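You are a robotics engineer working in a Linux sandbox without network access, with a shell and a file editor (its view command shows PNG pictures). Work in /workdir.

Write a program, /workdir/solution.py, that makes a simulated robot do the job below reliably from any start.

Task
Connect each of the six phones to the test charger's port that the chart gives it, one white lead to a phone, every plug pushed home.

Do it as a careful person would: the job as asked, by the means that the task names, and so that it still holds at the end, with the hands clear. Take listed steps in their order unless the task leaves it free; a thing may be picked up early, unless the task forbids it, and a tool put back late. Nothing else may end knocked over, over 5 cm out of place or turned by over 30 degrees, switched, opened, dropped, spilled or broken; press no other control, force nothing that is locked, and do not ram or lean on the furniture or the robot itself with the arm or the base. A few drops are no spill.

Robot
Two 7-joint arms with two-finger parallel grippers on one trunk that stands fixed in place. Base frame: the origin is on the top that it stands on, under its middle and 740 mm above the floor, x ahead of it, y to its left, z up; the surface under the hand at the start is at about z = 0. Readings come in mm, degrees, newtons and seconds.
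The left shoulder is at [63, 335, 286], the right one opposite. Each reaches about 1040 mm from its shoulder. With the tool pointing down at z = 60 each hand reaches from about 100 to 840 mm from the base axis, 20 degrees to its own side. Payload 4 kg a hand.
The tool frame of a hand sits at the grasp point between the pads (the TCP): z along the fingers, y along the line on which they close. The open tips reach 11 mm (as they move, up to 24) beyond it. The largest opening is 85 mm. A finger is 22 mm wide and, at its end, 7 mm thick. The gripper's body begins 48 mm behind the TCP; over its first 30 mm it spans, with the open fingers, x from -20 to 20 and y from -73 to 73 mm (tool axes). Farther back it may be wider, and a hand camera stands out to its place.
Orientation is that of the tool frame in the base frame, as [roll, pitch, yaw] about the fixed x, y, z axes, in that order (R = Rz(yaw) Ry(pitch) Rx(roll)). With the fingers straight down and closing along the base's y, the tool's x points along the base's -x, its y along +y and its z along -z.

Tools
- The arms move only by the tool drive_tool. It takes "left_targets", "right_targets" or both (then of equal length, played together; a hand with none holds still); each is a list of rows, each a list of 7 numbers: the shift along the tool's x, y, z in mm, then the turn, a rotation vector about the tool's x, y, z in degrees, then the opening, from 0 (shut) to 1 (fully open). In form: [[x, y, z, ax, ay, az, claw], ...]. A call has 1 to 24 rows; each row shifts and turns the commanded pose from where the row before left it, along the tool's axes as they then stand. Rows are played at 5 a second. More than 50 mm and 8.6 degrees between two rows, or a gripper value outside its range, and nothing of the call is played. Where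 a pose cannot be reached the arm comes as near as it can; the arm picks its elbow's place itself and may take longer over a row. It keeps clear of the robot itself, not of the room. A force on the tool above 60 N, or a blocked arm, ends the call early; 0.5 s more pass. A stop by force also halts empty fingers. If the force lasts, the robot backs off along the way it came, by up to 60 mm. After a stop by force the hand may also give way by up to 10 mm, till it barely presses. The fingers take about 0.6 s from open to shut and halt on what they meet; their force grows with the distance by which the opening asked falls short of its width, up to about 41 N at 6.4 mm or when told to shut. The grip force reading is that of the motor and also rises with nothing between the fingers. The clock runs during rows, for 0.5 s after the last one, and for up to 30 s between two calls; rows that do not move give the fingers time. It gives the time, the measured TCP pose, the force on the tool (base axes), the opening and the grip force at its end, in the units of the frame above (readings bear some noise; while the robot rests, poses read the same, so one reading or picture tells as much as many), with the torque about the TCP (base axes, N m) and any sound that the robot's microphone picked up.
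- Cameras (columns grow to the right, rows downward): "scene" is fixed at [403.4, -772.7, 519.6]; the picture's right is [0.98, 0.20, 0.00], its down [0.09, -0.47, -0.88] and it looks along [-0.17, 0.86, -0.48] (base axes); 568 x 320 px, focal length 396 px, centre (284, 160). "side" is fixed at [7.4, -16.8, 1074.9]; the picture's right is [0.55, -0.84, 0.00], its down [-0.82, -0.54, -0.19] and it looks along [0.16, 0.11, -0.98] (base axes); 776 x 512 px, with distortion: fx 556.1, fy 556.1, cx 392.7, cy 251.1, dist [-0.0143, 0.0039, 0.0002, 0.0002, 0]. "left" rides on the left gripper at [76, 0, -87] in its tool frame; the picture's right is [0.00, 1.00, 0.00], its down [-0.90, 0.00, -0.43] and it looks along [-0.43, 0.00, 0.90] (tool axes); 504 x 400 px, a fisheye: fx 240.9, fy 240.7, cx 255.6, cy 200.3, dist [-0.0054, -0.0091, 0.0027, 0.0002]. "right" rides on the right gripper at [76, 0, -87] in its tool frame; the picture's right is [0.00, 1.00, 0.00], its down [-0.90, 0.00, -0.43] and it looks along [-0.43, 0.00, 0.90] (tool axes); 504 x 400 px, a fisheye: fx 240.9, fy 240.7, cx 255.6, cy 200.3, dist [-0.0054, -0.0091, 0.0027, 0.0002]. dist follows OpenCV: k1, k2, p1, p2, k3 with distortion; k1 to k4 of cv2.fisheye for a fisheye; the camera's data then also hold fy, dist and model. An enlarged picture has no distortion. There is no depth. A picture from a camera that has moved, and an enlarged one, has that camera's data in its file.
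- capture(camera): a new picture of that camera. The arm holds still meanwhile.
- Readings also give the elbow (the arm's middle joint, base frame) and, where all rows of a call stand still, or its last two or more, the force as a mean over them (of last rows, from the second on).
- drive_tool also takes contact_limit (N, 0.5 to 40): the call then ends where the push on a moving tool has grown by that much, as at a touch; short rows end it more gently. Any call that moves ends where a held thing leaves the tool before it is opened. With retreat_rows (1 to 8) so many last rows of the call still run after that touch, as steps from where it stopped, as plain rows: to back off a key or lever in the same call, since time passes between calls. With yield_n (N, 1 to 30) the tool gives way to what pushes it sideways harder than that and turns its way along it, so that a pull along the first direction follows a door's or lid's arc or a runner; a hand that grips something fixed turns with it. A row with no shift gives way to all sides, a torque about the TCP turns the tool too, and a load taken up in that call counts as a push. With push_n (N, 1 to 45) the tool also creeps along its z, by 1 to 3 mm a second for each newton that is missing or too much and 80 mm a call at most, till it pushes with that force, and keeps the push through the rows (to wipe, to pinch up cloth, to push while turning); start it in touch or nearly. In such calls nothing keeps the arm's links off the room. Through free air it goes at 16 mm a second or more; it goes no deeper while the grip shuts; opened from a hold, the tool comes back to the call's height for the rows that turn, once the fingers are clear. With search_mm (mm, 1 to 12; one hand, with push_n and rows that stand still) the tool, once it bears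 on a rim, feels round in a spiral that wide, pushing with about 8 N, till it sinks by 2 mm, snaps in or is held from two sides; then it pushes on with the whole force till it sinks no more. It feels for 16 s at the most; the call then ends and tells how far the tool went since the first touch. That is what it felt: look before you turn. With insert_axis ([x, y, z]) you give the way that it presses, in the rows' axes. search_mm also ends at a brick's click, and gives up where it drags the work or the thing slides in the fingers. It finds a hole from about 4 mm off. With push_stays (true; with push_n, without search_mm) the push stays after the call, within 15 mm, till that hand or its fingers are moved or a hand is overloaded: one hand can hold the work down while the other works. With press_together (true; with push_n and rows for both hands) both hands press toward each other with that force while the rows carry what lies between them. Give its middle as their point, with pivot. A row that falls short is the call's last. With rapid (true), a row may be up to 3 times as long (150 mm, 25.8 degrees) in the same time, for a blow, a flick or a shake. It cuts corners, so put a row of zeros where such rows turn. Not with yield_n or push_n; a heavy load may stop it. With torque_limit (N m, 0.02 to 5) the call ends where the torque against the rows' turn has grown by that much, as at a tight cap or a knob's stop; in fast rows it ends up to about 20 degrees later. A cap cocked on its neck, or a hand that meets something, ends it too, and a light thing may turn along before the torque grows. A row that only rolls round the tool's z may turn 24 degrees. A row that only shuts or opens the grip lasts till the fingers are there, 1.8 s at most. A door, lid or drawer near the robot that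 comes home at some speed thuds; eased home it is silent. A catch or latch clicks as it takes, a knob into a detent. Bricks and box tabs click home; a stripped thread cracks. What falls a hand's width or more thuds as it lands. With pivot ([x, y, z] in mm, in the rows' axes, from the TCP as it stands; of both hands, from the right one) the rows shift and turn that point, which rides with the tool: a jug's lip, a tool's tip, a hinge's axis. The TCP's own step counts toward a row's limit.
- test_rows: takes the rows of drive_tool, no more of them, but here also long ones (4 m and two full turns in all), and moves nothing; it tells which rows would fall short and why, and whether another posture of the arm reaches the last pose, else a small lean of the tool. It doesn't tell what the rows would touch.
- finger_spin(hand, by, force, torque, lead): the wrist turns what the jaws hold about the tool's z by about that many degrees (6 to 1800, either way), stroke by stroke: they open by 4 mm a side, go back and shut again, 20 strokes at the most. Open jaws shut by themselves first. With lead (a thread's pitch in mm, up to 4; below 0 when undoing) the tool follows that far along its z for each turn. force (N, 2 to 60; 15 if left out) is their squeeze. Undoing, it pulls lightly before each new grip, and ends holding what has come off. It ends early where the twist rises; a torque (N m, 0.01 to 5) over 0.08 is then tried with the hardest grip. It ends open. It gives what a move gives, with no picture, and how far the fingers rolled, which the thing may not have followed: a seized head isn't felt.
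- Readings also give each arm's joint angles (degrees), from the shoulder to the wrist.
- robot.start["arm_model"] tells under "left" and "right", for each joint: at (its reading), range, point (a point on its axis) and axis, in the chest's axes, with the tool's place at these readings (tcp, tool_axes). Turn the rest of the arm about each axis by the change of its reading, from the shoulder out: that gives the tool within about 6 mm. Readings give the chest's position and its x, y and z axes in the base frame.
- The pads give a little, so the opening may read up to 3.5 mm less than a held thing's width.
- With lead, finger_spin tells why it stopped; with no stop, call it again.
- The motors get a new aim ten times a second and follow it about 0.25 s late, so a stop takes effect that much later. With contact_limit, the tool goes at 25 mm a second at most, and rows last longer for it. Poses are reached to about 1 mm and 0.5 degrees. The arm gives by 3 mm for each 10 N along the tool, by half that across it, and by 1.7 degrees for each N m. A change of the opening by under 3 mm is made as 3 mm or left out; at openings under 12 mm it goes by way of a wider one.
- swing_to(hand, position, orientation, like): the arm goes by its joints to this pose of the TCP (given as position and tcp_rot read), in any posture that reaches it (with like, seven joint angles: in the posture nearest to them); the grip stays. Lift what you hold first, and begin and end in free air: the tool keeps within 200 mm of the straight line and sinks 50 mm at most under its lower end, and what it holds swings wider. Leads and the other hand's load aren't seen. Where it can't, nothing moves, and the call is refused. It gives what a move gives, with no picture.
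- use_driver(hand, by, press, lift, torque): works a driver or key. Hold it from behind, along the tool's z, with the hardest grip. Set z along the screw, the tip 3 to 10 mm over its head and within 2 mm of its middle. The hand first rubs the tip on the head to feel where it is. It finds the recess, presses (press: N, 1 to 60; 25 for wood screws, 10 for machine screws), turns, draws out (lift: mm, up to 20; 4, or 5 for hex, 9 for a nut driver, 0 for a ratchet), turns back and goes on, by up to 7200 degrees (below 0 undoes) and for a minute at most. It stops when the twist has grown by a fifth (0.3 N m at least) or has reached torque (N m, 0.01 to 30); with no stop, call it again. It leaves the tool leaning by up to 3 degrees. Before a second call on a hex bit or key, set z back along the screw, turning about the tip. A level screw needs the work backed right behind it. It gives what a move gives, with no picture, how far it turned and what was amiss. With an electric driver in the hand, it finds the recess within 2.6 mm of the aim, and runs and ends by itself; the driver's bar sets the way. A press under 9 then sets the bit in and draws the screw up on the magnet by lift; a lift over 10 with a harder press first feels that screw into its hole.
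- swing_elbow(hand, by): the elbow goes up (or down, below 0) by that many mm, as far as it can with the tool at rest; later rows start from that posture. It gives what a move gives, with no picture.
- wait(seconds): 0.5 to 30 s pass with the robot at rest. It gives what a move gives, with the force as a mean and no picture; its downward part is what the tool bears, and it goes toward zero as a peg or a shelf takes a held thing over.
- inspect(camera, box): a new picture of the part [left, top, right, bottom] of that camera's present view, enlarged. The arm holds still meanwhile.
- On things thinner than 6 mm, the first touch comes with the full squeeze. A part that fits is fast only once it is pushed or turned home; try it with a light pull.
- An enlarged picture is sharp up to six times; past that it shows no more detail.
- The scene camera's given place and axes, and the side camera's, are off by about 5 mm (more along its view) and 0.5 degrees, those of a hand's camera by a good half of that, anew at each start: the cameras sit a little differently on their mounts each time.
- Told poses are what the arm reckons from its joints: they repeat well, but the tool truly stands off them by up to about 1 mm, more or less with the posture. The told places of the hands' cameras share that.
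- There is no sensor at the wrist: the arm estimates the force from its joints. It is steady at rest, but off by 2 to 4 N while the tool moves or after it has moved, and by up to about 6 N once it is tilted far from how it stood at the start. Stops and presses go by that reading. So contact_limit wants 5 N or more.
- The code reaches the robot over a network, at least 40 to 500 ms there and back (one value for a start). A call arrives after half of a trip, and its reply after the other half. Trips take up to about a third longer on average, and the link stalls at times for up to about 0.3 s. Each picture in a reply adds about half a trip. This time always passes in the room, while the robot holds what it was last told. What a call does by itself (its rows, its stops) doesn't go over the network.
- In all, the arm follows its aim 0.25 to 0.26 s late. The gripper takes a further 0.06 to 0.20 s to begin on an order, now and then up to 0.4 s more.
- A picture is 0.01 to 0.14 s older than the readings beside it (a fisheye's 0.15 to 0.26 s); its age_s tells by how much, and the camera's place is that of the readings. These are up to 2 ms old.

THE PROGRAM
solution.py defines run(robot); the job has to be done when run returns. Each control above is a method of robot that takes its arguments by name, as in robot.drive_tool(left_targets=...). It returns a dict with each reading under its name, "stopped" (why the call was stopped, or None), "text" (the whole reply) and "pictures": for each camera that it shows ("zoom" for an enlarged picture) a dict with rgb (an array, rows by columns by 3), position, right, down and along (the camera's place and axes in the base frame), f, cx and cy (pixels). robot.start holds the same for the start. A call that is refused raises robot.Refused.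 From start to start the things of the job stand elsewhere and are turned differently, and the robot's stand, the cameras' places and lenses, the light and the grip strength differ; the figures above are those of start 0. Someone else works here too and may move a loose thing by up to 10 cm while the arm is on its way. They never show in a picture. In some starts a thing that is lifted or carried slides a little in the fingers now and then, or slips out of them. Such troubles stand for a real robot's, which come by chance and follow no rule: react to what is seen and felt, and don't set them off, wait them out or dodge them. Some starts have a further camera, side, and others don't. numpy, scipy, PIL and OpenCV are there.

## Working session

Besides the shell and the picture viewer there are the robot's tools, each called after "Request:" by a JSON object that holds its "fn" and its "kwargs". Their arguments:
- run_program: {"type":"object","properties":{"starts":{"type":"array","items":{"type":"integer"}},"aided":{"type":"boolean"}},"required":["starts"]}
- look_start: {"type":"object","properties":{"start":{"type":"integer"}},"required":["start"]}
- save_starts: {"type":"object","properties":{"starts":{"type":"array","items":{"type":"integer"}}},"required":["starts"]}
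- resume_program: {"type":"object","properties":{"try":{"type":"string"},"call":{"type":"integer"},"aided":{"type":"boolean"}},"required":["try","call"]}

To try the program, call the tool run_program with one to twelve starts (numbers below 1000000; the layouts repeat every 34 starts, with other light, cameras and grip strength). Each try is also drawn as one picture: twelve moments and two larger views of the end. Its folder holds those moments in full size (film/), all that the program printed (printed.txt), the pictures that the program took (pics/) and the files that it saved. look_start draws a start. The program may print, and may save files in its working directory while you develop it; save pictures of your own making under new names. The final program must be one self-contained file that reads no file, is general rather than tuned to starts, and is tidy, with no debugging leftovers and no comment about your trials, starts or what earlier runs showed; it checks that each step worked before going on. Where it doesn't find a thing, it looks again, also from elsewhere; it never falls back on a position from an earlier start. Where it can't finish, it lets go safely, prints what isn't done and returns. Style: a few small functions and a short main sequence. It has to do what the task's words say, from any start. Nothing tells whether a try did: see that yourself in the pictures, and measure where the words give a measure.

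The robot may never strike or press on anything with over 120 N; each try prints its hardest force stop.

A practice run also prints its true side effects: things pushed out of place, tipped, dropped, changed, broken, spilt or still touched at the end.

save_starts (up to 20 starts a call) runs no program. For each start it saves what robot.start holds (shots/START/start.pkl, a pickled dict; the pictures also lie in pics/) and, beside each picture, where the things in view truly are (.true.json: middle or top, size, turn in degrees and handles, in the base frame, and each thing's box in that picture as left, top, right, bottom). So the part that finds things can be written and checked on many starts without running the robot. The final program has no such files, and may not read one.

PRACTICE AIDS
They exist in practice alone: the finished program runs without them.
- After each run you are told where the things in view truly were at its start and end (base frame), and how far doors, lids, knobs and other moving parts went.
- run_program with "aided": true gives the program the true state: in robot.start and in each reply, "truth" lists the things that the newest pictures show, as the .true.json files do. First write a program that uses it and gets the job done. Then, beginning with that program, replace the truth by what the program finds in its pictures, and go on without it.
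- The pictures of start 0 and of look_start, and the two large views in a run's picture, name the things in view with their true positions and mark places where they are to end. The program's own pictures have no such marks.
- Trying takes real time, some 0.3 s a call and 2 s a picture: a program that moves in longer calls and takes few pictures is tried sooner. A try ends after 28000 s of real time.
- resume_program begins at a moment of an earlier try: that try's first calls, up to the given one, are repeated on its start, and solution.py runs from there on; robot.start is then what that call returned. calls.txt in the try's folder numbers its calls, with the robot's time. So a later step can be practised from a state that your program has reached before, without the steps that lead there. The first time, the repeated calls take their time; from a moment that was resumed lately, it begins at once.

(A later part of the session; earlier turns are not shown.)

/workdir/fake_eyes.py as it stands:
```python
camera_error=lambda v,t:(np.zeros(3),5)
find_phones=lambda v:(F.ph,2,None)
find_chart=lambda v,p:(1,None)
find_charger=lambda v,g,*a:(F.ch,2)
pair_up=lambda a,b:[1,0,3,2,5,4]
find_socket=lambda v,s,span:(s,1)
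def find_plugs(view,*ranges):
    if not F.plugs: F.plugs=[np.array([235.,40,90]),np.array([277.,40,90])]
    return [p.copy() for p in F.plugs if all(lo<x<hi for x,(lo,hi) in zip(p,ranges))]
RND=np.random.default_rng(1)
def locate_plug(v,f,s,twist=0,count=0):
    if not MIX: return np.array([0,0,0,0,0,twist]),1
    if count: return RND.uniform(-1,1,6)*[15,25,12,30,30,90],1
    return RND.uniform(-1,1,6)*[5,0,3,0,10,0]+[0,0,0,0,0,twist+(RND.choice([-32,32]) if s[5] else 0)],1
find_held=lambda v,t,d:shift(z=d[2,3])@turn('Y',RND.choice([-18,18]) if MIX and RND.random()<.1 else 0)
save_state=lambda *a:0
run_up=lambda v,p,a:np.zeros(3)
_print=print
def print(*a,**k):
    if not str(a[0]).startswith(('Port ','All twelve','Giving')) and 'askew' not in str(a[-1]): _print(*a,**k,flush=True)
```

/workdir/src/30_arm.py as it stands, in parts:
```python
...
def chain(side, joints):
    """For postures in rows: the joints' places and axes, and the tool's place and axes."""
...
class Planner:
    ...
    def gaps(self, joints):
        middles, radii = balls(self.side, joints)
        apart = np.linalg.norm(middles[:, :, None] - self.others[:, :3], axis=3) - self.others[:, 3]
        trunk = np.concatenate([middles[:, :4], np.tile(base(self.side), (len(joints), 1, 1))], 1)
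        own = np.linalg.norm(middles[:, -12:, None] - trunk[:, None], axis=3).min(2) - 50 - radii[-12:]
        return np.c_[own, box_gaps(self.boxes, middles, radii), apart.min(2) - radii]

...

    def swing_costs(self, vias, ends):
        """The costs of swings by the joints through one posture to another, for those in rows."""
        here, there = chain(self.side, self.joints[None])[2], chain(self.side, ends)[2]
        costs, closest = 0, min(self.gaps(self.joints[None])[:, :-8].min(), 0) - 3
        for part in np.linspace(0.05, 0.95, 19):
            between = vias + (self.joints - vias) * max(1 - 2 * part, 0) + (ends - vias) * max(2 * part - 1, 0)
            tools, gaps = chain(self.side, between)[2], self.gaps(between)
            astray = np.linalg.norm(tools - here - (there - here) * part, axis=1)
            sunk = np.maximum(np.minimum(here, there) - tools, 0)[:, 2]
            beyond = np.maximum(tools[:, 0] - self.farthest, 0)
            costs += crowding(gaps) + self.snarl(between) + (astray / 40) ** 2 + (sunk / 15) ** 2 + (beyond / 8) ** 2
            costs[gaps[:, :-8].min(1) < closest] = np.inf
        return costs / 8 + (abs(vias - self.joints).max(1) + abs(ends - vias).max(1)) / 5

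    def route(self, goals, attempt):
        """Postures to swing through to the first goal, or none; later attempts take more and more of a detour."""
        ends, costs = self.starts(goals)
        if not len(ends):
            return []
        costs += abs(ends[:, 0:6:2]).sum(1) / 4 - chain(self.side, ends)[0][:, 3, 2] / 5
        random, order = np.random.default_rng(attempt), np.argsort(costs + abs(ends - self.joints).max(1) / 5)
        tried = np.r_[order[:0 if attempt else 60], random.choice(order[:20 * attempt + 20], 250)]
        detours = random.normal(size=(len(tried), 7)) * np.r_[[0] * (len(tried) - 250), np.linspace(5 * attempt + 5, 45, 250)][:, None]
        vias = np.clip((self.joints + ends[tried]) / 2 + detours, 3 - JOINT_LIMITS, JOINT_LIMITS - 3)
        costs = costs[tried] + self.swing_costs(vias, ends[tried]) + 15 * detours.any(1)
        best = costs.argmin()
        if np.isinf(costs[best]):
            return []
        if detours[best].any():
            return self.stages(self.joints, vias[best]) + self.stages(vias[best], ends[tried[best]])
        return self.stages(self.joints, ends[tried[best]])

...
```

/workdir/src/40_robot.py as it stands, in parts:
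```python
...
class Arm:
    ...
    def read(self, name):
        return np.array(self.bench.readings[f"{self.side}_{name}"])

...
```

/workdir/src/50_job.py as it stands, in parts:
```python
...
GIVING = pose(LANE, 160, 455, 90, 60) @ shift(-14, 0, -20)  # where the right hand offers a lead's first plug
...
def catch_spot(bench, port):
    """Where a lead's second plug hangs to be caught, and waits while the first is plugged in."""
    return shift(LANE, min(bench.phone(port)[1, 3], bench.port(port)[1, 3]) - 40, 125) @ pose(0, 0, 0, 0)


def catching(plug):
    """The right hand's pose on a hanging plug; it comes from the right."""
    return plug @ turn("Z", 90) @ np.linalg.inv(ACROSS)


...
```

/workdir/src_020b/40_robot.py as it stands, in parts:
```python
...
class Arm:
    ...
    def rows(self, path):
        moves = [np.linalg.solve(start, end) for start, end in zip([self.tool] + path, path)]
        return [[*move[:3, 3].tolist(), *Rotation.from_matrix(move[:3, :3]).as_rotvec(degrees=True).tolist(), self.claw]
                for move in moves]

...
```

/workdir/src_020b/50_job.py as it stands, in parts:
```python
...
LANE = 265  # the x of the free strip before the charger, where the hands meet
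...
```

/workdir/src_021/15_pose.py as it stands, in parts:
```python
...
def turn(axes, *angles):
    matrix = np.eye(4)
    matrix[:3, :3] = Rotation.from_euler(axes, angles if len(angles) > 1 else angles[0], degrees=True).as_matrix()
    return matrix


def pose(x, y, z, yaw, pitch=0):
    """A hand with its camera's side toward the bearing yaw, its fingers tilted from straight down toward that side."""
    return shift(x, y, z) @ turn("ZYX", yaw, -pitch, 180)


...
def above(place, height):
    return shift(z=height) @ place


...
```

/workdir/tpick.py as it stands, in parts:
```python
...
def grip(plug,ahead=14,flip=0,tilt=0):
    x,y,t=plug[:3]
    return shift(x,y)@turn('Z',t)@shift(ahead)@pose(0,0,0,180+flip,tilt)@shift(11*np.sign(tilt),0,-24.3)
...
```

```bash
cd /workdir && cat src/50_job.py
```

```text
# ---------------------------------------------------------------- finding the way about

def calibrate(arm):
    """Corrects the place of a hand's camera, by a look at its open fingers."""
    error, fit = camera_error(arm.look([136, 140, 376, 380]), arm.tool)
    note("calibrate", arm.side, error, fit)
    if fit > 3:
        arm.mount = shift(*error) @ arm.mount


def survey(bench):
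    """Finds the phones, the charger, and which phone the chart gives each port."""
    bench.left.park()
    y = 100
    for other in (100, 0, 200, 250, 50):
        bench.right.go(pose(330, y, 300, 180, -42))
        view = bench.right.look()
        phones, phones_fit, colours = find_phones(view)
        chart_fit, chart = find_chart(view, phones)
        charger, charger_fit = find_charger(view, phones - [100, 0, 0])
        note("survey", phones, phones_fit, chart_fit, charger, charger_fit)
        middle = min(phones[1], 250)
        if abs(middle - y) < 60 and phones_fit > 1.3 and chart_fit > 0.6 and charger_fit > 1.1:
            bench.phones, bench.charger, bench.pairs = phones, charger, pair_up(chart, colours)
            return
        y = middle if abs(middle - y) >= 60 else other
    raise Trouble("the phones, the chart and the charger were not all found")


def alike(plug, other, distance, angle):
    return np.linalg.norm(plug[:2] - other[:2]) < distance and abs((plug[2] - other[2] + 180) % 360 - 180) < angle


def loose_plugs(bench, view, reach):
    """The plugs on the table near the middle of a view."""
    x, y = view.position[:2]
    return find_plugs(view, (max(x - reach, 20), min(x + reach, bench.phones[0] + 30)), (y - reach, y + reach))


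def misses(bench, plug):
    return sum(alike(plug, missed, 15, 40) for missed in bench.missed)


def search(bench):
    """The plugs on the table, from three looks; or from more, if these show none that is yet to be tried."""
    left, right, y, plugs = bench.left, bench.right, bench.phones[1], []
    for count, (arm, spot) in enumerate([
            (left, pose(280, y + 190, 260, 0)), (right, pose(230, min(y + 190, 260), 220, 90)),
            (right, pose(230, y - 190, 220, -90)), (right, pose(260, min(y, 200), 260, 0)),
            (right, pose(330, -150, 260, -90, 10)), (left, pose(300, y + 130, 260, -90, -25))]):
        if count >= 3 and any(not misses(bench, plug) for plug in plugs):
            break
        arm.other.park()
        arm.set_claw(1)
        arm.go(spot)
        plugs += [new for new in loose_plugs(bench, arm.look(), 300) if not any(alike(new, old, 12, 25) for old in plugs)]
    note("plugs", count, [plug.round() for plug in plugs])
    return plugs


# ---------------------------------------------------------------- taking a lead from the table

# A style of grip: what speaks against it; how far ahead of the plug's middle it lies; how the hand is turned and tilted.
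Style = namedtuple("Style", "penalty side ahead flip tilt skew", defaults=(0, 0, 0))
LIFTING = [Style(0, RIGHT, 14), Style(250, LEFT, -12), Style(250, LEFT, -12, 180)]
REGAINING = [Style(0, LEFT, -12, flip) for flip in (0, 180)]
DRAGGING = [Style(900 + 3 * abs(tilt) + 2 * abs(skew), side, 0, flip, tilt, skew)
            for side in (LEFT, RIGHT) for flip, tilt, skew in grid([0, 180], [0, 20, -20, 35, -35], [0, 35, -35])]


def twins(plugs):
    """The leads that lie folded in a U: pairs of plugs side by side, first the left one as their tips point."""
    return [(plug, other) for plug in plugs for other in plugs
            if alike(np.r_[plug[:2] - 42 * turn("Z", plug[2])[:2, 1], plug[2]], other, 8, 12)]


def leg(plug):
    """Points from a folded lead's plug back to its bend."""
    return plug[:2] - np.arange(-20, 186, 5)[:, None] * turn("Z", plug[2])[:2, 0]


def penalty(bench, plug, plugs):
    """What speaks against taking a lead by this plug now.

    Leads on the left and near the charger come first, since finished cords will arch over them.  A lead whose bend
    lies across another lead would carry that one along.  And a finished cord bows to the left, away from the free
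    sockets, if the phone gets the left plug of the two.
    """
    def crossed(points):
        return np.exp(-(cdist(points, others).min(initial=np.inf) / 10) ** 2)

    pairs, cost = twins(plugs), 1000 * misses(bench, plug)
    own = next((pair for pair in pairs if any(plug is end for end in pair)), None)
    if own is None:
        return cost + 1500
    others = np.reshape([leg(end) for pair in pairs if pair is not own for end in pair], (-1, 2))
    bend = np.linspace(leg(own[0])[-6:], leg(own[1])[-6:], 9).reshape(-1, 2)
    x, y, _ = np.mean(own, 0) - bench.charger
    return cost - 5 * x - 4000 * (y > 0) + 3000 * crossed(bend) + 700 * crossed(leg(plug)) + 150 * (plug is own[1])


def pick_path(plug, style):
    """Down to a plug and up again; a lead that is lifted goes on till it hangs clear of the table."""
    grip = (shift(*plug[:2]) @ pose(0, 0, 0, plug[2] + 180) @ shift(-style.ahead)
            @ turn("ZY", style.flip + style.skew, style.tilt) @ shift(11 * np.sign(style.tilt), 0, -24.3))
    inward = np.clip([LANE, SHOULDER[style.side][1] * 0.4 + 115] - grip[:2, 3], -120, 120)
    path = [above(grip, 60), grip, above(grip, 100), within_reach(style.side, shift(*inward, 380) @ grip)]
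    return path if style in LIFTING else path[:3]


def cheapest(bench, plugs, penalties, styles):
    """The plug and the style with the lowest penalties, counting also how little room they leave the arm."""
    planners = {arm.side: arm.planner(alone=True) for arm in (bench.left, bench.right)}
    ways = [(cost + style.penalty, plug, style) for plug, cost in zip(plugs, penalties) for style in styles]
    best, lowest = None, np.inf
    for cost, plug, style in sorted(ways, key=lambda way: way[0]):
        if cost < lowest:
            cost += min(planners[style.side].starts(pick_path(plug, style))[1], default=np.inf)
            best, lowest = ((plug, style), cost) if cost < lowest else (best, lowest)
    return best


def pick(arm, plug, style):
    """Takes hold of a plug and returns where it lay.  The fingers land where the table is bare, and slide up to it."""
    arm.bench.missed.append(plug)
    arm.other.park()
    arm.set_claw(AJAR)
    arm.go(*pick_path(plug, style))
    view = arm.look()
    near = [other for other in loose_plugs(arm.bench, view, 150) if alike(other, plug, 15, 25)]
    note("pick", plug, near, tuple(style), *([run_up(view, near[0], style.ahead)] if near else []))
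    if not near:
        raise Trouble("the plug is no longer there")
    landing = grip = pick_path(near[0], style)[1]
    if style in LIFTING:
        arm.claw, landing = 0.26, shift(*run_up(view, near[0], style.ahead)) @ grip
    arm.drive(above(landing, 15))
    arm.drive(landing, grip, stride=8)
    arm.grasp(flat=True)
    arm.grip = np.linalg.solve(grip, shift(*near[0][:2], 4) @ turn("ZYZ", near[0][2], 90, 180))
    arm.bench.missed.pop()
    return near[0]


def drag(arm, plug):
    """Pulls a held plug over the table to where it can be lifted, and lets go."""
    ways = [way for way in grid(range(-150, 151, 50), range(-150, 151, 50), [0])
            if way.any() and plug[0] + way[0] < arm.bench.charger[0] - 70
            and arm.can_drive(shift(*way) @ arm.tool, above(shift(*way) @ arm.tool, 100))]
    best = cheapest(arm.bench, [plug + way for way in ways], [np.linalg.norm(way) / 4 for way in ways], LIFTING)
    note("drag", best)
    if best:
        down = shift(*best[0] - plug) @ arm.tool
        arm.drive(above(arm.tool, 8), above(down, 8), above(down, 1), stride=20)
    else:
        arm.bench.missed.append(plug)
    arm.set_claw(AJAR)
    arm.drive(above(arm.tool, 100))


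def take_lead(bench, port, tries):
    """Leaves a lead hanging from a hand by one plug, or at least brings one within reach."""
    plugs = bench.lying = search(bench)
    best = cheapest(bench, plugs, [penalty(bench, plug, plugs) for plug in plugs], LIFTING + DRAGGING)
    if not best:
        raise Trouble("no lead was found within reach")
    plug, style = best
    arm = bench.left if style.side == LEFT else bench.right
    plug = pick(arm, plug, style)
    if style in LIFTING:
        arm.drive(*pick_path(plug, style)[2:], stride=25)
    else:
        drag(arm, plug)


def regain_second_plug(bench, port, tries):
    """The left hand picks up a lead's second plug, which has fallen to the table."""
    left, spot = bench.left, catch_spot(bench, port)[:3, 3]
    bench.right.park()
    left.set_claw(1)
    left.go(pose(LANE, spot[1] + (0, 80, -80)[tries % 3], 300, 0))
    plugs = loose_plugs(bench, left.look(), 250)
    plugs = [plug for plug in plugs if np.linalg.norm(plug[:2] - bench.phone(port)[:2, 3]) < 350
             and not any(alike(plug, old, 15, 25) for old in bench.lying)]
    note("regain", plugs)
    best = cheapest(bench, plugs, [1000 * misses(bench, plug) + np.linalg.norm(plug[:2] - spot[:2]) for plug in plugs], REGAINING)
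    if not best:
        raise Trouble("the second plug was not found within reach")
    pick(left, *best)
    left.drive(above(left.tool, 100))


def put_down(bench, port=None, tries=0):
    """Lays what the hands hold on the table."""
    for arm in (bench.right, bench.left):
        x, y, z = arm.tool[:3, 3]
        for height in (50, 100, 150, z) if arm.holds else ():
            down = shift(LANE - 30 - x, 0.3 * (z - height) * np.sign(100 - y), height - z) @ arm.tool
            path = [shift(LANE - 30 - x) @ arm.tool, down]
            if arm.can_drive(*path):
                arm.drive(*path, stride=25)
                break
        if arm.holds:
            arm.let_go(70)


# ---------------------------------------------------------------- from hand to hand

ACROSS = shift(14, 0, 17) @ turn("YZ", -90, 180)  # a plug in the right hand, which holds it across its front
BEHIND = 23  # how far behind a plug's middle the left hand takes it
SEATED = 12  # how high a plug's middle stands over its socket when it is home
FINGERS = [196, 160, 316, 280]  # the part of a hand camera's picture that shows what lies between the fingers
GIVING = pose(LANE, 160, 455, 90, 60) @ shift(-14, 0, -20)  # where the right hand offers a lead's first plug
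FIRST_SIDE, SECOND_SIDE = (1, -1, 0), (-1, 1, 0)  # where the left hand best has its camera as it takes each plug


def seated(socket, yaw):
    """The pose in which the left hand has a plug home in a socket."""
    return socket @ pose(0, 0, SEATED + BEHIND, yaw)


def catch_spot(bench, port):
    """Where a lead's second plug hangs to be caught, and waits while the first is plugged in."""
    return shift(LANE, min(bench.phone(port)[1, 3], bench.port(port)[1, 3]) - 40, 125) @ pose(0, 0, 0, 0)


def catching(plug):
    """The right hand's pose on a hanging plug; it comes from the right."""
    return plug @ turn("Z", 90) @ np.linalg.inv(ACROSS)


def hanging(bench, port, yaw):
    """The left hand's pose in which its lead hangs down to be caught."""
    return within_reach(LEFT, catch_spot(bench, port) @ turn("Z", -yaw) @ shift(40, 0, -345))


def overlap(hand, plug):
    """How far a hand's fingertips reach beyond a plug's middle, toward its tip."""
    return (grid([-11, 11], [-14, 14], [24], [1]) @ np.linalg.solve(plug, hand).T)[:, 2].max()


def askew(arm):
    """Whether the left hand holds its plug too badly to push it home."""
    x, _, depth = arm.grip[:3, 3]
    return abs(x) > 4.5 or depth > BEHIND + 5 or abs(arm.grip[0, 2]) > 0.18 or abs(arm.read("opening") - WIDE) > 0.9


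def take_over(bench, side, *then):
    """The left hand takes the right hand's plug from behind, across its width; the cord slips in between its fingers."""
    def approach(offsets):
        offsets = np.maximum(offsets, [-99, -99, -99, -99, -8, -180])  # the cameras must not meet
        hand = facing(moved(frame, offsets), side) @ shift(z=-BEHIND)
        hand = hand @ shift(z=min(2 - overlap(hand, frame), 0))
        path = [hand @ shift(x, 0, z) for x, z in ((25, -70), (25, -20), (12, -6), (0, 0))]
        left.go(path[0], hand, *then)
        return path

    left, right = bench.left, bench.right
    frame, twist, doubt = right.tool @ ACROSS, 90 * (right.read("opening") < THICK + 2.5), 0 if right.across else 90
    left.set_claw(AJAR)
    approach([0, 0, 0, 0, 0, twist])
    offsets, fit = locate_plug([left.look(FINGERS), right.look(FINGERS)], frame, (11, 1.5, 12, 2, 40, doubt), twist)
    note("held by right", right.read("opening"), offsets, fit)
    if fit < 0.45:
        offsets = [0, 0, 0, 0, 0, twist]
    left.drive(*approach(offsets)[1:], stride=20)
    left.grasp()
    plug = np.linalg.solve(left.tool, moved(frame, offsets))
    left.grip = shift(plug[0, 3], 0, plug[2, 3]) @ turn("Y", np.degrees(np.arcsin(plug[0, 2])))
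    right.set_claw(AJAR)


def pass_first_plug(bench, port, tries):
    if not np.allclose(bench.right.tool, GIVING, atol=10):
        bench.left.park()
        bench.right.go(GIVING, GIVING @ shift(z=-90))
    take_over(bench, FIRST_SIDE)
    bench.right.let_go(90)


def pass_second_plug(bench, port, tries):
    home = seated(bench.port(port), 180)
    take_over(bench, SECOND_SIDE, above(home, 70), home, within_reach(LEFT, above(home, 120)))
    bench.right.let_go(180)


def pass_back(bench, port, tries):
    """The right hand takes the left hand's plug crosswise, so that it can hand it over straight."""
    left, right, tethered = bench.left, bench.right, bench.plugged[port]
    if right.holds:
        left.go(shift(-60, 0, 60) @ seated(bench.phone(port), 0), near=ANY)
        left.go(hanging(bench, port, 0), near=ANY)
        right.let_go(180)
    level = catching(catch_spot(bench, port)) if tethered else GIVING
    if abs(left.grip[0, 2]) > 0.9:  # picked up from the table
        take, side = (level if tethered else pose(LANE, 140, 400, 90, 60)) @ turn("Z", -90), (0, 0, 1)
    else:
        take, side = level, SECOND_SIDE if tethered else FIRST_SIDE
    plug = facing(take @ ACROSS @ turn("Z", 90), side)
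    hold = plug @ np.linalg.inv(left.grip)
    if not tethered:
        right.park()
    left.go(hold, hold @ shift(z=-70), near=ANY if tethered else 0)
    right.set_claw(AJAR)
    right.go(take @ shift(z=-110), take, *[level] * tethered)
    right.drive(take @ shift(z=-60))
    offsets, fit = locate_plug([left.look(FINGERS), right.look(FINGERS)], plug, (8, 1.5, 10, 2, 20, 0))
    note("held by left", offsets, fit)
    seen = moved(plug, offsets) if fit > 0.45 else plug
    take = shift(*seen[:3, 3] - plug[:3, 3]) @ take @ shift(-np.clip(overlap(hold, seen) + 1, 0, 7))
    right.drive(take @ shift(z=-40), take, stride=20)
    right.grasp(flat=True)
    left.let_go(70)
    if tethered:
        left.drive(above(left.tool, 60))
        right.drive(level)


def catch_second_plug(bench, port, tries):
    """Lets the lead hang from the left hand, and takes its lower plug with the right."""
    left, right, spot = bench.left, bench.right, catch_spot(bench, port)
    home, grip = seated(bench.phone(port), 0), catching(spot)
    looks = [grip @ shift(45, 60, -60), grip @ shift(10, 0, -55)]
    right.go(pose(LANE + 60, min(spot[1, 3], 160) - 200, 260, 90, 90), *looks, grip, grip @ shift(z=-180))
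    left.go(hanging(bench, port, (0, 60, -60)[tries % 3]), shift(-60, 0, 60) @ home, above(home, 30), home)
    right.claw, views = 1, []
    for look, settling in zip(looks, (4, 0.5)):
        right.drive(look)
        bench.call("wait", seconds=settling)
        views.append(right.look([156, 120, 356, 320]))
    offsets, fit = locate_plug(views, spot, (22, 35, 18, 15, 15, 90), count=20000)
    if fit < 0.6 or abs(offsets[3:5]).max() > 14:
        offsets, fit = locate_plug(views, spot, (35, 45, 40, 70, 70, 90), count=150000)
    note("hanging at", offsets, fit)
    if fit < 0.5:
        right.drive(looks[1] @ shift(z=-60))
        raise Trouble("the hanging plug was not seen")
    upright = catching(moved(spot, [*offsets[:3], 0, 0, 0]))
    grip = catching(moved(spot, [*offsets[:3], *np.clip(offsets[3:5], [-35, -45], [0, 45]), 0]))
    if not right.can_drive(grip @ shift(z=-45), grip, upright):
        grip = upright
    right.claw = AJAR
    right.drive(grip @ shift(z=-45), grip, stride=20)
    right.grasp()
    right.drive(upright)


# ---------------------------------------------------------------- plugging in

SIGHT = [214, 178, 298, 262]  # the part of the left camera's picture that shows a held plug and its socket


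def touch(arm, home):
    """Lowers the plug till it bears on something; returns how high over home the hand then is."""
    arm.drive(above(home, TIP - 6), contact_limit=6, may_stop=True)
    return arm.tool[2, 3] - home[2, 3]


def aim(arm, socket, yaw):
    """The pose that puts the held plug home: from a look at both, a touch beside the socket, and a close look."""
    def home(y=0):
        return socket @ pose(0, y, SEATED, yaw) @ np.linalg.inv(arm.grip)

    def measure(longer):
        arm.grip = find_held(view, tool, shift(z=longer) @ arm.grip)
        if askew(arm):
            raise Trouble("the plug sits askew in the fingers")

    arm.drive(above(seated(socket, yaw), 30))
    view, tool = arm.look(SIGHT), arm.tool
    seen, fit = find_socket(view, socket, 12)
    note("socket", seen[:3, 3], fit)
    socket, span = (seen, 4) if fit > 0.6 else (socket, 12)
    measure(0)
    arm.drive(above(home(-15), TIP + 8))
    measure(touch(arm, home(-15)) - TIP)
    arm.drive(above(arm.tool, 2), above(home(12), TIP + 2), stride=10)  # brushes cords aside
    arm.drive(above(home(), TIP + 2) @ shift(-4.5), stride=10)
    socket, fit = find_socket(arm.look(SIGHT), socket, span)
    note("close", socket[:3, 3] - seen[:3, 3], fit)
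    if fit <= 0.6:
        raise Trouble("the socket was not seen")
    return home()


def push_home(arm, home):
    """Sets the plug on its socket and pushes ever harder till it snaps in; less hard if its tip is not in the mouth."""
    snaps = arm.bench.sounds.count("snap")
    arm.drive(above(home, TIP + 2), stride=10)
    arm.drive(above(home, TIP + 2))
    height = touch(arm, home)
    note("touch", (np.linalg.inv(home) @ arm.tool)[:3, 3])
    for force in (14, 20, 26, 32, 38):
        arm.drive(*[above(home, height)] * 4, push_n=force, may_stop=True)
        note("pushed", force, (np.linalg.inv(home) @ arm.tool)[:3, 3])
        if arm.bench.sounds.count("snap") > snaps:
            return
        *aside, height = arm.tool[:3, 3] - home[:3, 3]
        if force >= 20 and height > TIP - 1.2 or np.linalg.norm(aside) > 3:
            break
    snap(arm)
    raise Trouble("the plug did not go home")


def plug_in(bench, port, socket, yaw):
    """Pushes the left hand's plug home, and lets go of it."""
    left = bench.left
    try:
        home = aim(left, socket, yaw)
        push_home(left, home)
    except Trouble:
        left.drive(above(left.tool, 25))
        raise
    bench.plugged[port] += 1
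    left.set_claw(AJAR)
    left.drive(above(home, 30), within_reach(LEFT, above(home, 120)))


def plug_phone(bench, port, tries):
    bench.left.drive(shift(-60, 0, 60) @ seated(bench.phone(port), 0))
    plug_in(bench, port, bench.phone(port), 0)


def plug_charger(bench, port, tries):
    left = bench.left
    left.drive(above(seated(bench.port(port), 180), 70))
    charger, fit = find_charger(left.look(), bench.charger)
    note("charger", charger, fit)
    if fit > 1.2 and not alike(charger, bench.charger, 12, 5):
        bench.charger = charger
        left.drive(above(seated(bench.port(port), 180), 70))
    plug_in(bench, port, bench.port(port), 180)
    overview(bench)


# ---------------------------------------------------------------- the job

def next_step(bench, port, history):
    """The step that follows from what the hands hold; another way is taken after three failures in a row."""
    def stuck(step):
        return history[-3:] == [step] * 3

    left, right, plugged = bench.left.holds, bench.right.holds, bench.plugged[port]
    if left:
        step = plug_charger if plugged else plug_phone if right else catch_second_plug
        return put_down if stuck(pass_back) else pass_back if askew(bench.left) or stuck(step) else step
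    if right:
        step = pass_second_plug if plugged else pass_first_plug
        return put_down if stuck(step) else step
    return regain_second_plug if plugged else take_lead


def recover(bench):
    """After a failed step: opens the empty hands, and backs them off the table and the other hand."""
    bench.call("wait", seconds=1)
    for arm in (bench.left, bench.right):
        if not arm.holds:
            arm.set_claw(AJAR)
            if min(arm.tool[2, 3], np.linalg.norm(arm.tool[:3, 3] - arm.other.tool[:3, 3])) < 60:
                arm.let_go(70)


def connect(bench, port):
    history = []
    while bench.plugged[port] < 2:
        if len(history) == 30:
            raise Trouble("too many steps failed")
        step = next_step(bench, port, history)
        note("---", port + 1, step.__name__)
        try:
            step(bench, port, history.count(step))
        except (Trouble, bench.robot.Refused) as trouble:
            print(f"Port {port + 1}: {trouble}")
            note("TROUBLE", port + 1, step.__name__, trouble)
            recover(bench)
        history.append(step)


def clear(bench):
    """Puts down what the hands still hold, and takes them away."""
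    for step in (lambda: put_down(bench), bench.left.park, bench.right.park):
        with suppress(Trouble, bench.robot.Refused):
            step()


def run(robot):
    bench = Bench(robot)
    try:
        calibrate(bench.left)
        calibrate(bench.right)
        survey(bench)
        note(save_state(bench, 0))
        for port in sorted(range(6), key=lambda port: -catch_spot(bench, port)[1, 3]):
            connect(bench, port)
    except (Trouble, robot.Refused) as trouble:
        print(f"Giving up: {trouble}")
        note("GIVING UP", trouble)
    clear(bench)
    unfinished = [port + 1 for port in range(6) if bench.plugged[port] < 2]
    print(f"Not connected: ports {unfinished}" if unfinished else "All twelve plugs snapped home.")
    if "pop" in bench.sounds:
        print("A plug was heard to come out again, and has not been put back.")
    note("FINISHED", bench.plugged, bench.sounds.count("pop"))
```

```bash
cd /workdir && cat src/20_view.py
```

```text
# ---------------------------------------------------------------- pictures

class View:
    """A hand camera's picture, sampled at points of the base frame."""

    def __init__(self, picture, camera):
        self.picture, self.position, self.axes = picture, camera[:3, 3], camera[:3, :3]
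        self.colour = np.log(picture["rgb"].astype(np.float32) + 8)
        self.soft, self.grey = cv2.GaussianBlur(self.colour, (0, 0), 1), self.colour.mean(2)
        self.white = self.colour[..., 0] - self.colour[..., 2] + 0.3 * self.grey  # as against the blue table

    def pixel(self, points):
        picture = self.picture
        x, y, z = np.moveaxis((points - self.position) @ self.axes, -1, 0)
        if picture.get("model") == "fisheye":
            radius = np.hypot(x, y) + 1e-9
            angle = np.arctan2(radius, z)
            scale = angle * np.polyval([*picture["dist"][::-1], 1], angle ** 2) / radius
        else:
            scale = 1 / np.maximum(z, 1e-3)
        return np.stack([picture["cx"] + picture["f"] * x * scale,
                         picture["cy"] + picture.get("fy", picture["f"]) * y * scale], -1)

    def sample(self, image, points):
        """The image's values at a two-dimensional array of points."""
        return cv2.remap(image, self.pixel(points).astype(np.float32), None, cv2.INTER_LINEAR,
                         borderMode=cv2.BORDER_REPLICATE)

    def reader(self, image, plane=np.eye(4)):
        """A function that reads the image at a thing's points, for many places (x, y, turn) of it on a plane."""
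        def read(places, points):
            x, y, turn = places.T[:, :, None]
            flat = x + 1j * y + np.exp(1j * np.radians(turn)) * (points[:, 0] + 1j * points[:, 1])
            spots = np.stack(np.broadcast_arrays(flat.real, flat.imag, points[:, 2]), -1)
            return self.sample(image, spots @ plane[:3, :3].T + plane[:3, 3])
        return read


def in_parts(score, trials):
    return np.concatenate([score(part) for part in np.array_split(trials, len(trials) // 4000 + 1)])


def best_fit(score, guess, spans, counts):
    """The parameters near a guess that score highest, by ever finer grids, and their score."""
    guess, spans, counts = (np.array(value, float) for value in (guess, spans, counts))
    for _ in range(4):
        trials = guess + grid(*(np.linspace(-span, span, 2 * int(count) + 1) for span, count in zip(spans, counts)))
        scores = in_parts(score, trials)
        guess, spans, counts = trials[scores.argmax()], spans / np.maximum(counts, 1), np.minimum(counts, 3)
    return guess, scores.max()


def contrast(first, second, enough=0.5):
    return np.minimum(np.linalg.norm(first - second, axis=-1), enough).mean(1)


def find_phones(view):
    """The place of the row of phones, how well it fits, and the phones' colours from left to right."""
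    read = view.reader(view.colour)

    def score(places):
        face = lambda across, height: read(places, grid([-4.5], PHONES + across, [height + 1.5]))
        middle = face(0, 125)
        edges = sum(contrast(middle, face(*spot)) for spot in ((38, 125), (-38, 125), (0, 158), (0, 84), (0, 101)))
        flaws = sum(contrast(middle, face(*spot)) for spot in ((27, 125), (-27, 125), (15, 138), (0, 70), (0, 50)))
        return edges - flaws

    place, fit = best_fit(score, [450, 200, 0], [90, 300, 6], [18, 75, 2])
    return place, fit, np.median(read(place[None], grid([-4.5], PHONES, range(114, 136, 3))).reshape(6, -1, 3), 1)


def find_chart(view, phones):
    """How well the chart behind the phones fits, and its colours from port 1 on."""
    read = view.reader(view.colour)

    def row(places, across, height):
        return read(places, grid([0.62 * height], COLUMNS + across, [154 + height]))

    def score(places):
        middle, paper = row(places, 0, 0), np.maximum(row(places, 21, 0), row(places, -21, 0))
        words = np.mean([paper - row(places, across, -30) for across in (-12, -4, 4, 12)], (0, 3))
        flaws = sum(contrast(middle, row(places, *spot)) for spot in ((8, 13), (-8, 13), (8, -13), (-8, -13)))
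        return 2 * contrast(middle, paper) + 2 * np.minimum(words.min(1), 0.2) - flaws - contrast(paper, row(places, 0, -50))

    place, fit = best_fit(score, phones + [135, 0, 0], [50, 110, 9], [12, 28, 5])
    return fit, np.median([row(place[None], across, height)[0] for across in (-5, 5) for height in (-10, 0, 10)], 0)


def find_charger(view, guess):
    """The place of the charger's row of ports, and how well it fits."""
    read = view.reader(view.grey)

    def score(places):
        def darker(ahead, across):
            return np.minimum(light - read(places, grid(ahead, across, [CHARGER_TOP])), 0.4).mean(1)

        blank = read(places, grid([-28, 0, 14], np.r_[PORTS + 21, -126], [CHARGER_TOP]))
        light = blank.mean(1, keepdims=True)
        return (darker([0], PORTS) + darker([-22], PORTS) + darker([-39], PORTS) + darker([37], PORTS)
                + darker([-15, 15], [-141, 141]) - 4 * blank.std(1))

    return best_fit(score, guess, [70, 100, 21], [23, 25, 10])


def pair_up(chart, phones):
    """For each port, the number from the left of the phone that has its colour."""
    chart, phones = (colours - colours.mean(0) for colours in (chart, phones))
    return linear_sum_assignment(((chart[:, None] - phones) ** 2).sum(2))[1]


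def camera_error(view, tool):
    """How far a hand's camera stands off its told place (tool axes), from the light strips on its open fingers."""
    grey, length = cv2.GaussianBlur(np.exp(view.grey), (0, 0), 0.7), np.arange(-22, 0, 3)

    def score(errors):
        def level(across, along):
            points = grid([11], np.r_[across, np.negative(across)], along) - errors[:, None]
            return view.sample(grey, points @ tool[:3, :3].T + tool[:3, 3]).mean(1)

        return sum(np.maximum(edge, 0) ** 0.5 for step in (0.4, 1.2) for edge in (
            level([44.5 + step], length) - level([44.5 - step], length),
            level([49.5 - step], length) - level([49.5 + step], length),
            level([46, 47, 48], [-25 + 2 * step]) - level([46, 47, 48], [-25 - 2 * step]))) / level([44, 47, 50], length) ** 0.5

    return best_fit(score, [0, 0, 0], [8, 7, 10], [12, 10, 10])


def find_plugs(view, *ranges):
    """The plugs on the table within ranges of x and y, as rows of x, y and the turn of the tip; the clearest first."""
    read = view.reader(view.white, shift(z=4))
    outline = grid(np.arange(-31, 28, 2), np.arange(-11, 12, 2), [0])
    half = np.select([outline[:, 0] > end for end in (19, 12, -12, -19)], [-1, 4.33, 6.5, 2.7], 1.75)
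    shape = np.clip((half - abs(outline[:, 1])) / 2 + 0.5, 0, 1)
    shape = (shape - shape.mean()) / np.linalg.norm(shape - shape.mean())

    def score(places):
        seen = read(places, outline)
        return seen @ shape / np.sqrt(seen.var(1) * len(shape) + 0.3)

    xs, ys = (np.arange(low, high, 2) for low, high in ranges)
    image = read(grid(xs, [0], [0]), grid([0], ys, [0]))
    blobs = cv2.GaussianBlur(image, (0, 0), 2) - cv2.GaussianBlur(image, (0, 0), 6)
    peaks = np.flatnonzero((blobs == cv2.dilate(blobs, np.ones((13, 13)))) & (blobs > 0.08))
    spots = grid(xs, ys, [0])[peaks[np.argsort(-blobs.flat[peaks])][:24]]
    plugs = []
    for place, fit in sorted((best_fit(score, spot, [8, 8, 180], [3, 3, 15]) for spot in spots), key=lambda found: -found[1]):
        if fit > 0.77 and all(np.linalg.norm(place[:2] - other[:2]) > 10 for other in plugs):
            plugs.append(place)
    return plugs


def find_socket(view, socket, span):
    """The pose of the socket near a guess, and how well it fits: a dark slot in a lighter rim."""
    read = view.reader(cv2.GaussianBlur(view.grey, (0, 0), 1), socket)
    length, ends = np.linspace(-3.6, 3.6, 5), [-0.7, 0.7]

    def score(places):
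        level = lambda across, along: read(places, grid(across, along, [0])).mean(1)
        sides = [level([sign * 2.05], length) - level([sign * 1.2], length) for sign in (-1, 1)]
        sides += [level(ends, [sign * 5.0]) - level(ends, [sign * 4.1]) for sign in (-1, 1)]
        return np.mean(sides, 0) + np.min(sides, 0)

    (x, y, _), fit = best_fit(score, [0, 0, 0], [span, span, 0], [4 * span, 4 * span, 0])
    return socket @ shift(x, y), fit


def unit(vectors):
    return vectors / np.linalg.norm(vectors, axis=-1, keepdims=True)


def plug_edges(eyes):
    """For eyes in a plug's frame: points on its edges, the way out across each, and how many of their faces show."""
    across = unit(np.cross(eyes, [0, 0, 1]))[:, None] * [[1], [-1]]
    lines = [np.sign(across) * [2.2, 4.7, 0] + 1.8 * across + [0, 0, z] for z in range(-11, 12, 3)]
    lines += [radius * across + [0, 0, z] for z, radius in ((-16, 2.6), (-18.5, 2.3), (-22, 1.75))]
    points, outs, faces = [*lines], [across] * len(lines), [np.ones((len(eyes), 2 * len(lines)))]
    rim = np.vstack([grid([-4, 4], [-4, -1.5, 1.5, 4], [0]), grid([-1.5, 1.5], [-6.5, 6.5], [0]),
                     grid([-3.5, 3.5], [-6, 6], [0])])
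    sides = unit(np.sign(rim) * (abs(rim) > [3, 5, 0]))
    for end in np.array([[0, 0, -1], [0, 0, 1]]):
        rays = eyes[:, None] - rim - 12 * end
        out = unit(np.cross(rays, np.cross(sides, end)))
        points.append(eyes[:, None] - rays)
        outs.append(out * np.sign((out * (sides + end)).sum(2, keepdims=True)))
        faces.append(1 * (rays @ end > 0) + ((rays * sides).sum(2) > 0))
    return np.hstack(points), np.hstack(outs), np.hstack(faces)


def plug_fit(view, places, axes, step):
    """How well a picture shows a plug's edges, give or take a step, for many poses of it."""
    points, outs, faces = plug_edges(((view.position - places)[:, None] @ axes)[:, 0])
    inner, outer = (view.sample(view.soft, places[:, None] + (points + side * outs) @ axes.swapaxes(1, 2))
                    for side in (-step, step))
    whiter = np.tanh((inner - outer) @ [11, 1, -9]) * (faces == 1)
    strength = np.tanh(5 * np.linalg.norm(inner - outer, axis=2)) * (faces > 0)
    return (whiter.sum(1) / (faces == 1).sum(1) + strength.sum(1) / (faces > 0).sum(1)) / 2


def locate_plug(views, frame, spans, twist=0, count=8000):
    """The offsets of a plug in the air from a frame (see `moved`), within spans, and how well they fit."""
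    def score(offsets):
        places = offsets[:, :3] @ frame[:3, :3].T + frame[:3, 3]
        axes = frame[:3, :3] @ Rotation.from_euler("XYZ", offsets[:, 3:], degrees=True).as_matrix()
        return np.mean([plug_fit(view, places, axes, step) for view in views], 0)

    random, middle = np.random.default_rng(0), np.array([0, 0, 0, 0, 0, twist])
    trials = random.uniform(middle - spans, middle + spans, (count, 6))
    for step, kept in zip(np.geomspace(2.5, 0.35, 12), np.geomspace(200, 10, 12).astype(int)):
        fits = in_parts(score, trials)
        best = np.argsort(-fits)[:kept]
        first, second, third = trials[random.choice(best, (3, 1000))]
        stray = random.normal(size=(1000, 6)) * step * [0.4, 0.4, 0.4, 1.5, 1.5, 3]
        stray += (second - third) * random.uniform(0, 0.7, (1000, 1)) ** 2
        trials = np.vstack([trials[best], np.clip(first + stray, middle - spans, middle + spans)])
    return trials[0], fits.max()


def run_up(view, plug, ahead):
    """The way from a grip on a lying plug to where the table ahead of it is bare enough for the fingers to land."""
    runs, read = np.arange(0, 54 - ahead, 12), view.reader(view.white, shift(z=4))
    soles = [grid(np.arange(-12, 13, 2) + ahead + run, [-18, -15, -12, 12, 15, 18], [0]) for run in runs]
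    seen = np.array([read(plug[None, :3], sole)[0] for sole in soles])
    clutter = np.percentile(abs(seen - np.median(seen)), 92, axis=1)
    return turn("Z", plug[2])[:3, 0] * runs[np.argmin(clutter + runs / 150)]


def find_held(view, tool, guess):
    """The pose in the tool of a plug that is held from behind, as deep as a guess; by the edges of its body and tip."""
    read, depth = view.reader(view.soft, tool @ turn("X", 90)), guess[2, 3]

    def score(trials):
        places = np.c_[trials[:, 0], np.full(len(trials), depth), trials[:, 1]]

        def edge(out, along, across):
            inner, outer = (read(places, grid([out + side], [along], [-across, across])) for side in (-0.3, 0.3))
            return contrast(inner, outer, 0.3)

        flaws = np.sort([edge(4, along, 3) for along in np.arange(-9, 10)], 0)[-2:].sum(0)
        return (edge(1.2, 18.2, 3) - edge(1.2, 18.2, 5.2) + edge(4, 11.7, 3) + edge(4, 11.3, 5.2) + 2 * edge(4, -11.7, 3)
                - flaws - ((trials[:, 0] - guess[0, 3]) / 20) ** 2 - (trials[:, 1] / 40) ** 2)

    (x, lean), fit = best_fit(score, [0, 0], [9, 20], [45, 20])
    note("held", depth, x, -lean, fit)
    return shift(x, 0, depth) @ turn("Y", -lean)
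```

```bash
cd /workdir && python3 - <<'E'
p='src/50_job.py'
s=open(p).read()
old='''    level = catching(catch_spot(bench, port)) if tethered else GIVING
    if abs(left.grip[0, 2]) > 0.9:  # picked up from the table
        take, side = (level if tethered else pose(LANE, 140, 400, 90, 60)) @ turn("Z", -90), (0, 0, 1)
'''
new='''    level = catching(catch_spot(bench, port)) if tethered else pose(LANE, 140, 360, 90, 60)
    if abs(left.grip[0, 2]) > 0.9:  # picked up from the table
        take, side = above(level, 0 if tethered else 40) @ turn("Z", -90), (0, 0, 1)
'''
assert old in s
open(p,'w').write(s.replace(old,new))
E
python3 build.py dev && cat fake.py | head -150 && cat allfake.sh
```

```text
1222 lines
"""kinematic rehearsal of the real program: python3 fake.py layouts..."""
import sys,glob,pickle,time,traceback
exec(''.join(open(f).read() for f in sorted(glob.glob('/workdir/src/*.py'))))
import warnings;warnings.simplefilter('ignore')
np.set_printoptions(precision=0,suppress=True,linewidth=200)
D=pickle.load(open('/workdir/v/lay.pkl','rb'));V='-v' in sys.argv;MIX='-m' in sys.argv
def note(*a):
    if a and a[0] in('TROUBLE','GIVING UP','drag'): print('  ',F.i,*a)
    if a and a[0]=='pick': F.styles.append(a[3][1][0]+('' if a[3][2] else 'D'))
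snap=overview=note
O={LEFT:RIGHT,RIGHT:LEFT}
def who(): return '/'.join(f.name for f in traceback.extract_stack() if f.name not in('<module>','run','connect','call','drive','swing','who','swing_to','drive_tool','check','main','attempt','go','park','set_claw','let_go'))
class Fake:
    class Refused(Exception): pass
    def __init__(s,i):
        s.i=i;s.start=pickle.load(open(f'/workdir/shots/{i}/start.pkl','rb'));s.ph,s.ch,P=D[i];s.plugs=[np.array(p[:3]) for p in P]
        s.q={h:np.array(s.start[h+'_joint angles']) for h in O};s.T={h:shift(*s.start[h+'_position'])@turn('xyz',*s.start[h+'_tcp_rot']) for h in O};s.op={h:85 for h in O};s.t=0;s.worst=[]
        s.boxes=furniture(s.ph,[(shift(*s.ch[:2],35)@turn('Z',s.ch[2])@shift(y=p))[:3,3] for p in PORTS]);s.fetches=0;s.styles=[];s.held=None;s.n=0
    def rep(s,**k):
        r=dict(stopped=None,text='',clock=s.t)
        for h in O: r.update({h+'_position':s.T[h][:3,3],h+'_tcp_rot':Rotation.from_matrix(s.T[h][:3,:3]).as_euler('xyz',degrees=True),h+'_joint angles':s.q[h],h+'_opening':s.op[h],h+'_contact_force':[0,0,0]})
        return {**r,**k}
    def check(s,h,Q,kind,extra=''):
        m,r=balls(h,np.array(Q));g=np.linalg.norm(np.maximum(np.maximum(s.boxes[:,0]-m[:,:,None],m[:,:,None]-s.boxes[:,1]),0),axis=3)-r[:,None]
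        o=obstacle(O[h],s.q[O[h]]);a=(np.linalg.norm(m[:,:,None]-o[:,:3],axis=3)-o[:,3]).min(2)-r
        if kind=='rows': a=a[:,:-8];g=g[:,:-3]
        k=np.unravel_index(g.argmin(),g.shape);bad=g.min()<(15 if kind=='swing' else 3) or a.min()<10 or extra
        if bad or V and kind=='swing': print(f'  {s.i} {who()} {h[0]} {kind} room {g.min():.0f} (box{k[2]} ball{k[1]} at{k[0]}) arm {a.min():.0f} {extra}',s.T[h][:3,3],Q[-1])
    def swing_to(s,hand,position,orientation,like):
        q=np.array(like);Q=s.q[hand]+(q-s.q[hand])*np.linspace(0,1,21)[:,None];pp=chain(hand,Q)[2]
        dev=np.linalg.norm(pp-np.linspace(pp[0],pp[-1],21),axis=1).max();sink=min(pp[0,2],pp[-1,2])-pp[:,2].min()
        s.t+=abs(q-s.q[hand]).max()/20+.8;s.T[hand]=shift(*position)@turn('xyz',*orientation)
        s.check(hand,Q[1:],'swing',f'dev {dev:.0f} sink {sink:.0f}' if dev>195 or sink>48 else '');s.q[hand]=q;return s.rep()
    def drive_tool(s,**k):
        for h in O:
            rows=k.get(h+'_targets')
            if not rows: continue
            Q=[];ok=True
            for r in rows:
                M=shift(*r[:3]);M[:3,:3]=Rotation.from_rotvec(r[3:6],degrees=True).as_matrix();s.T[h]=s.T[h]@M
                q,g=follow(h,s.q[h][None],s.T[h]);s.q[h]=q[0];Q.append(q[0]);ok&=g[0]
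                was=s.op[h];low=s.T[h][2,3]<48 and abs(s.T[h][2,2])>.5;p=s.T[h][:2,3]
                if r[6]==0 and was>17:
                    s.n+=1;s.op[h]=13 if h==LEFT or low else (8,13,14.6)[s.n//2%3 if MIX and 'catch' in who() else 0]
                    if low:
                        s.held=s.plugs.pop(int(np.argmin([np.linalg.norm(o[:2]-p) for o in s.plugs])));s.at=p.copy()
                        s.twin=s.held if not s.plugs else s.plugs.pop(int(np.argmin([abs(np.linalg.norm(o[:2]-s.held[:2])-42)+abs(o[2]-s.held[2]) for o in s.plugs])))
                elif r[6]>0:
                    s.op[h]=r[6]*85
                    if was<17 and low: s.plugs+=[s.held+[*(p-s.at),0],s.twin];s.fetches+=1
            s.t+=len(rows)*.2+.5
            if 'push_n' in k: s.T[h][2,3]-=5
            if 'contact_limit' in k: s.touches=getattr(s,'touches',0)+1;s.T[h][2,3]+=6 if 'aim' in who() else 4.7
            s.check(h,Q,'rows','' if ok else 'LIMIT')
        return s.rep(text='heard: snap' if 'push_n' in k else '')
    def capture(s,camera,box=None):
        T=s.T[camera];return dict(stopped=None,text='',pictures={n:dict(rgb=np.zeros((4,4,3),np.uint8),position=(T@[76,0,-87,1])[:3],right=T[:3,1],down=T[:3,:3]@[-.9,0,-.43],along=T[:3,:3]@[-.43,0,.9]) for n in(camera,'zoom')})
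    inspect=capture
    def wait(s,seconds): s.t+=seconds;return s.rep()
exec(open('/workdir/fake_eyes.py').read())
for i in [int(a) for a in sys.argv[1:] if a.isdigit()]:
    F=Fake(i);t=time.time();n=len(F.plugs)
    try: run(F)
    except Trouble as e: print('  ',i,'TROUBLE',e,[f.name for f in traceback.extract_tb(e.__traceback__)][2:],[p[:3] for p in F.plugs])
    if V or '-t' in sys.argv: print(i,F.ph,F.ch,n,'T',round(F.t),'cpu',round(time.time()-t),*F.styles)
cd /workdir; export OMP_NUM_THREADS=1 OPENBLAS_NUM_THREADS=1
timeout 3000 python3 fake.py $(seq 0 16) $@ > v/f1.txt 2>&1 & timeout 3000 python3 fake.py $(seq 17 33) $@ > v/f2.txt 2>&1; wait
awk '!s[$0]++' v/f1.txt v/f2.txt > v/f.txt
```

```bash
cd /workdir && export OMP_NUM_THREADS=1 OPENBLAS_NUM_THREADS=1; (timeout 500 python3 fake.py 0 5 9 -t -m > v/f1.txt 2>&1 & timeout 500 python3 fake.py 12 6 20 -t -m > v/f2.txt 2>&1; wait); awk '!s[$0]++' v/f1.txt v/f2.txt | cut -c1-220 | head -60
```

```text
  0 take_lead/pick r swing room 7 (box11 ball14 at19) arm 238  [101. -17. 278.] [ 32.  14. -72. 107.  22.  75. -84.]
  0 take_lead/search r swing room 4 (box8 ball24 at5) arm 179  [ 467. -191.  317.] [-46. -14. -53. 142.  52. -21.  -9.]
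  0 take_lead/pick r swing room 15 (box11 ball18 at19) arm 161  [ 60.  99. 208.] [ 32.  17. -59. 124.   9.  22. -75.]
  0 pass_second_plug/take_over/approach l swing room 14 (box11 ball14 at19) arm 155  [197. -54. 353.] [ 13.  -5. -74. 111.  30.  52.  78.]
  0 take_lead/pick r swing room 10 (box10 ball24 at19) arm 289  [ 99. -54.  84.] [ 33.  41. -72. 134.  57.  48. 106.]
  0 take_lead/pick r rows room 1 (box10 ball21 at2) arm 296  [ 99. -54.  24.] [ 41.  48. -60. 137.  74.  42.  93.]
  0 take_lead/pick/grasp r rows room 1 (box10 ball21 at1) arm 296  [ 99. -54.  24.] [ 41.  48. -60. 137.  74.  42.  93.]
0 [418.  46.   0.] [332.  24.  -0.] 12 T 853 cpu 55 r r r r r r
  5 take_lead/search r swing room 8 (box8 ball21 at3) arm 175  [ 452. -130.  323.] [-39. -12. -55. 142.  45. -22.  -5.]
5 [414.  44.   0.] [334.  37.  -6.] 10 T 994 cpu 70 r r r r r r
  9 take_lead/search r swing room 12 (box8 ball24 at7) arm 180  [ 467. -244.  286.] [-55. -14. -59. 142.  58. -14. -14.]
9 [467.  -2.   0.] [367.  -8.  14.] 12 T 988 cpu 68 r r r r l r
  12 survey l swing room 13 (box1 ball6 at0) arm 161  [458. 149. 438.] [-48. -25. -69. 102.   5.  49.  98.]
12 [472.  -7.   0.] [373.   6.  14.] 10 T 870 cpu 57 r r r r r r
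6 [470.  41.   0.] [369.  49.   7.] 11 T 992 cpu 69 r r r r r r
  20 take_lead/search r swing room 10 (box8 ball24 at7) arm 177  [ 467. -242.  286.] [-54. -14. -59. 142.  57. -14. -14.]
20 [464. -12.   0.] [381.  -4.  -8.] 10 T 912 cpu 65 r r r l r r
```

```bash
cd /workdir && python3 - <<'E'
p='src/30_arm.py'
s=open(p).read()
old='''    def swing_costs(self, vias, ends):
        """The costs of swings by the joints through one posture to another, for those in rows."""
        here, there = chain(self.side, self.joints[None])[2], chain(self.side, ends)[2]
        costs, closest = 0, min(self.gaps(self.joints[None])[:, :-8].min(), 0) - 3
'''
new='''    def swing_costs(self, vias, ends, room):
        """The costs of swings by the joints through one posture to another, for those in rows that leave enough room."""
        here, there = chain(self.side, self.joints[None])[2], chain(self.side, ends)[2]
        costs, closest = 0, np.minimum(np.minimum(self.gaps(self.joints[None]), self.gaps(ends)) - 3, room)
'''
assert old in s
s=s.replace(old,new)
old='''            costs[gaps[:, :-8].min(1) < closest] = np.inf
'''
new='''            costs[(gaps < closest)[:, :-8].any(1)] = np.inf
'''
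assert old in s
s=s.replace(old,new)
s=s.replace("self.swing_costs(vias, ends[tried]) +","self.swing_costs(vias, ends[tried], 25 - 7 * attempt) +")
open(p,'w').write(s)
E
export OMP_NUM_THREADS=1 OPENBLAS_NUM_THREADS=1; (timeout 500 python3 fake.py 0 5 9 -t -m > v/f1.txt 2>&1 & timeout 500 python3 fake.py 12 6 20 -t -m > v/f2.txt 2>&1; wait); awk '!s[$0]++' v/f1.txt v/f2.txt | cut -c1-220 | head -60
```

```text
  0 take_lead/pick r swing room 10 (box10 ball24 at19) arm 289  [ 99. -54.  84.] [ 33.  41. -72. 134.  57.  48. 106.]
  0 take_lead/pick r rows room 1 (box10 ball21 at2) arm 296  [ 99. -54.  24.] [ 41.  48. -60. 137.  74.  42.  93.]
  0 take_lead/pick/grasp r rows room 1 (box10 ball21 at1) arm 296  [ 99. -54.  24.] [ 41.  48. -60. 137.  74.  42.  93.]
0 [418.  46.   0.] [332.  24.  -0.] 12 T 864 cpu 62 r r r r r r
5 [414.  44.   0.] [334.  37.  -6.] 10 T 997 cpu 69 r r r r r r
9 [467.  -2.   0.] [367.  -8.  14.] 12 T 1007 cpu 62 r r r r l r
  12 survey l swing room 13 (box1 ball6 at0) arm 161  [458. 149. 438.] [-48. -25. -69. 102.   5.  49.  98.]
12 [472.  -7.   0.] [373.   6.  14.] 10 T 873 cpu 65 r r r r r r
6 [470.  41.   0.] [369.  49.   7.] 11 T 1000 cpu 67 r r r r r r
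20 [464. -12.   0.] [381.  -4.  -8.] 10 T 934 cpu 61 r r r l r r
```

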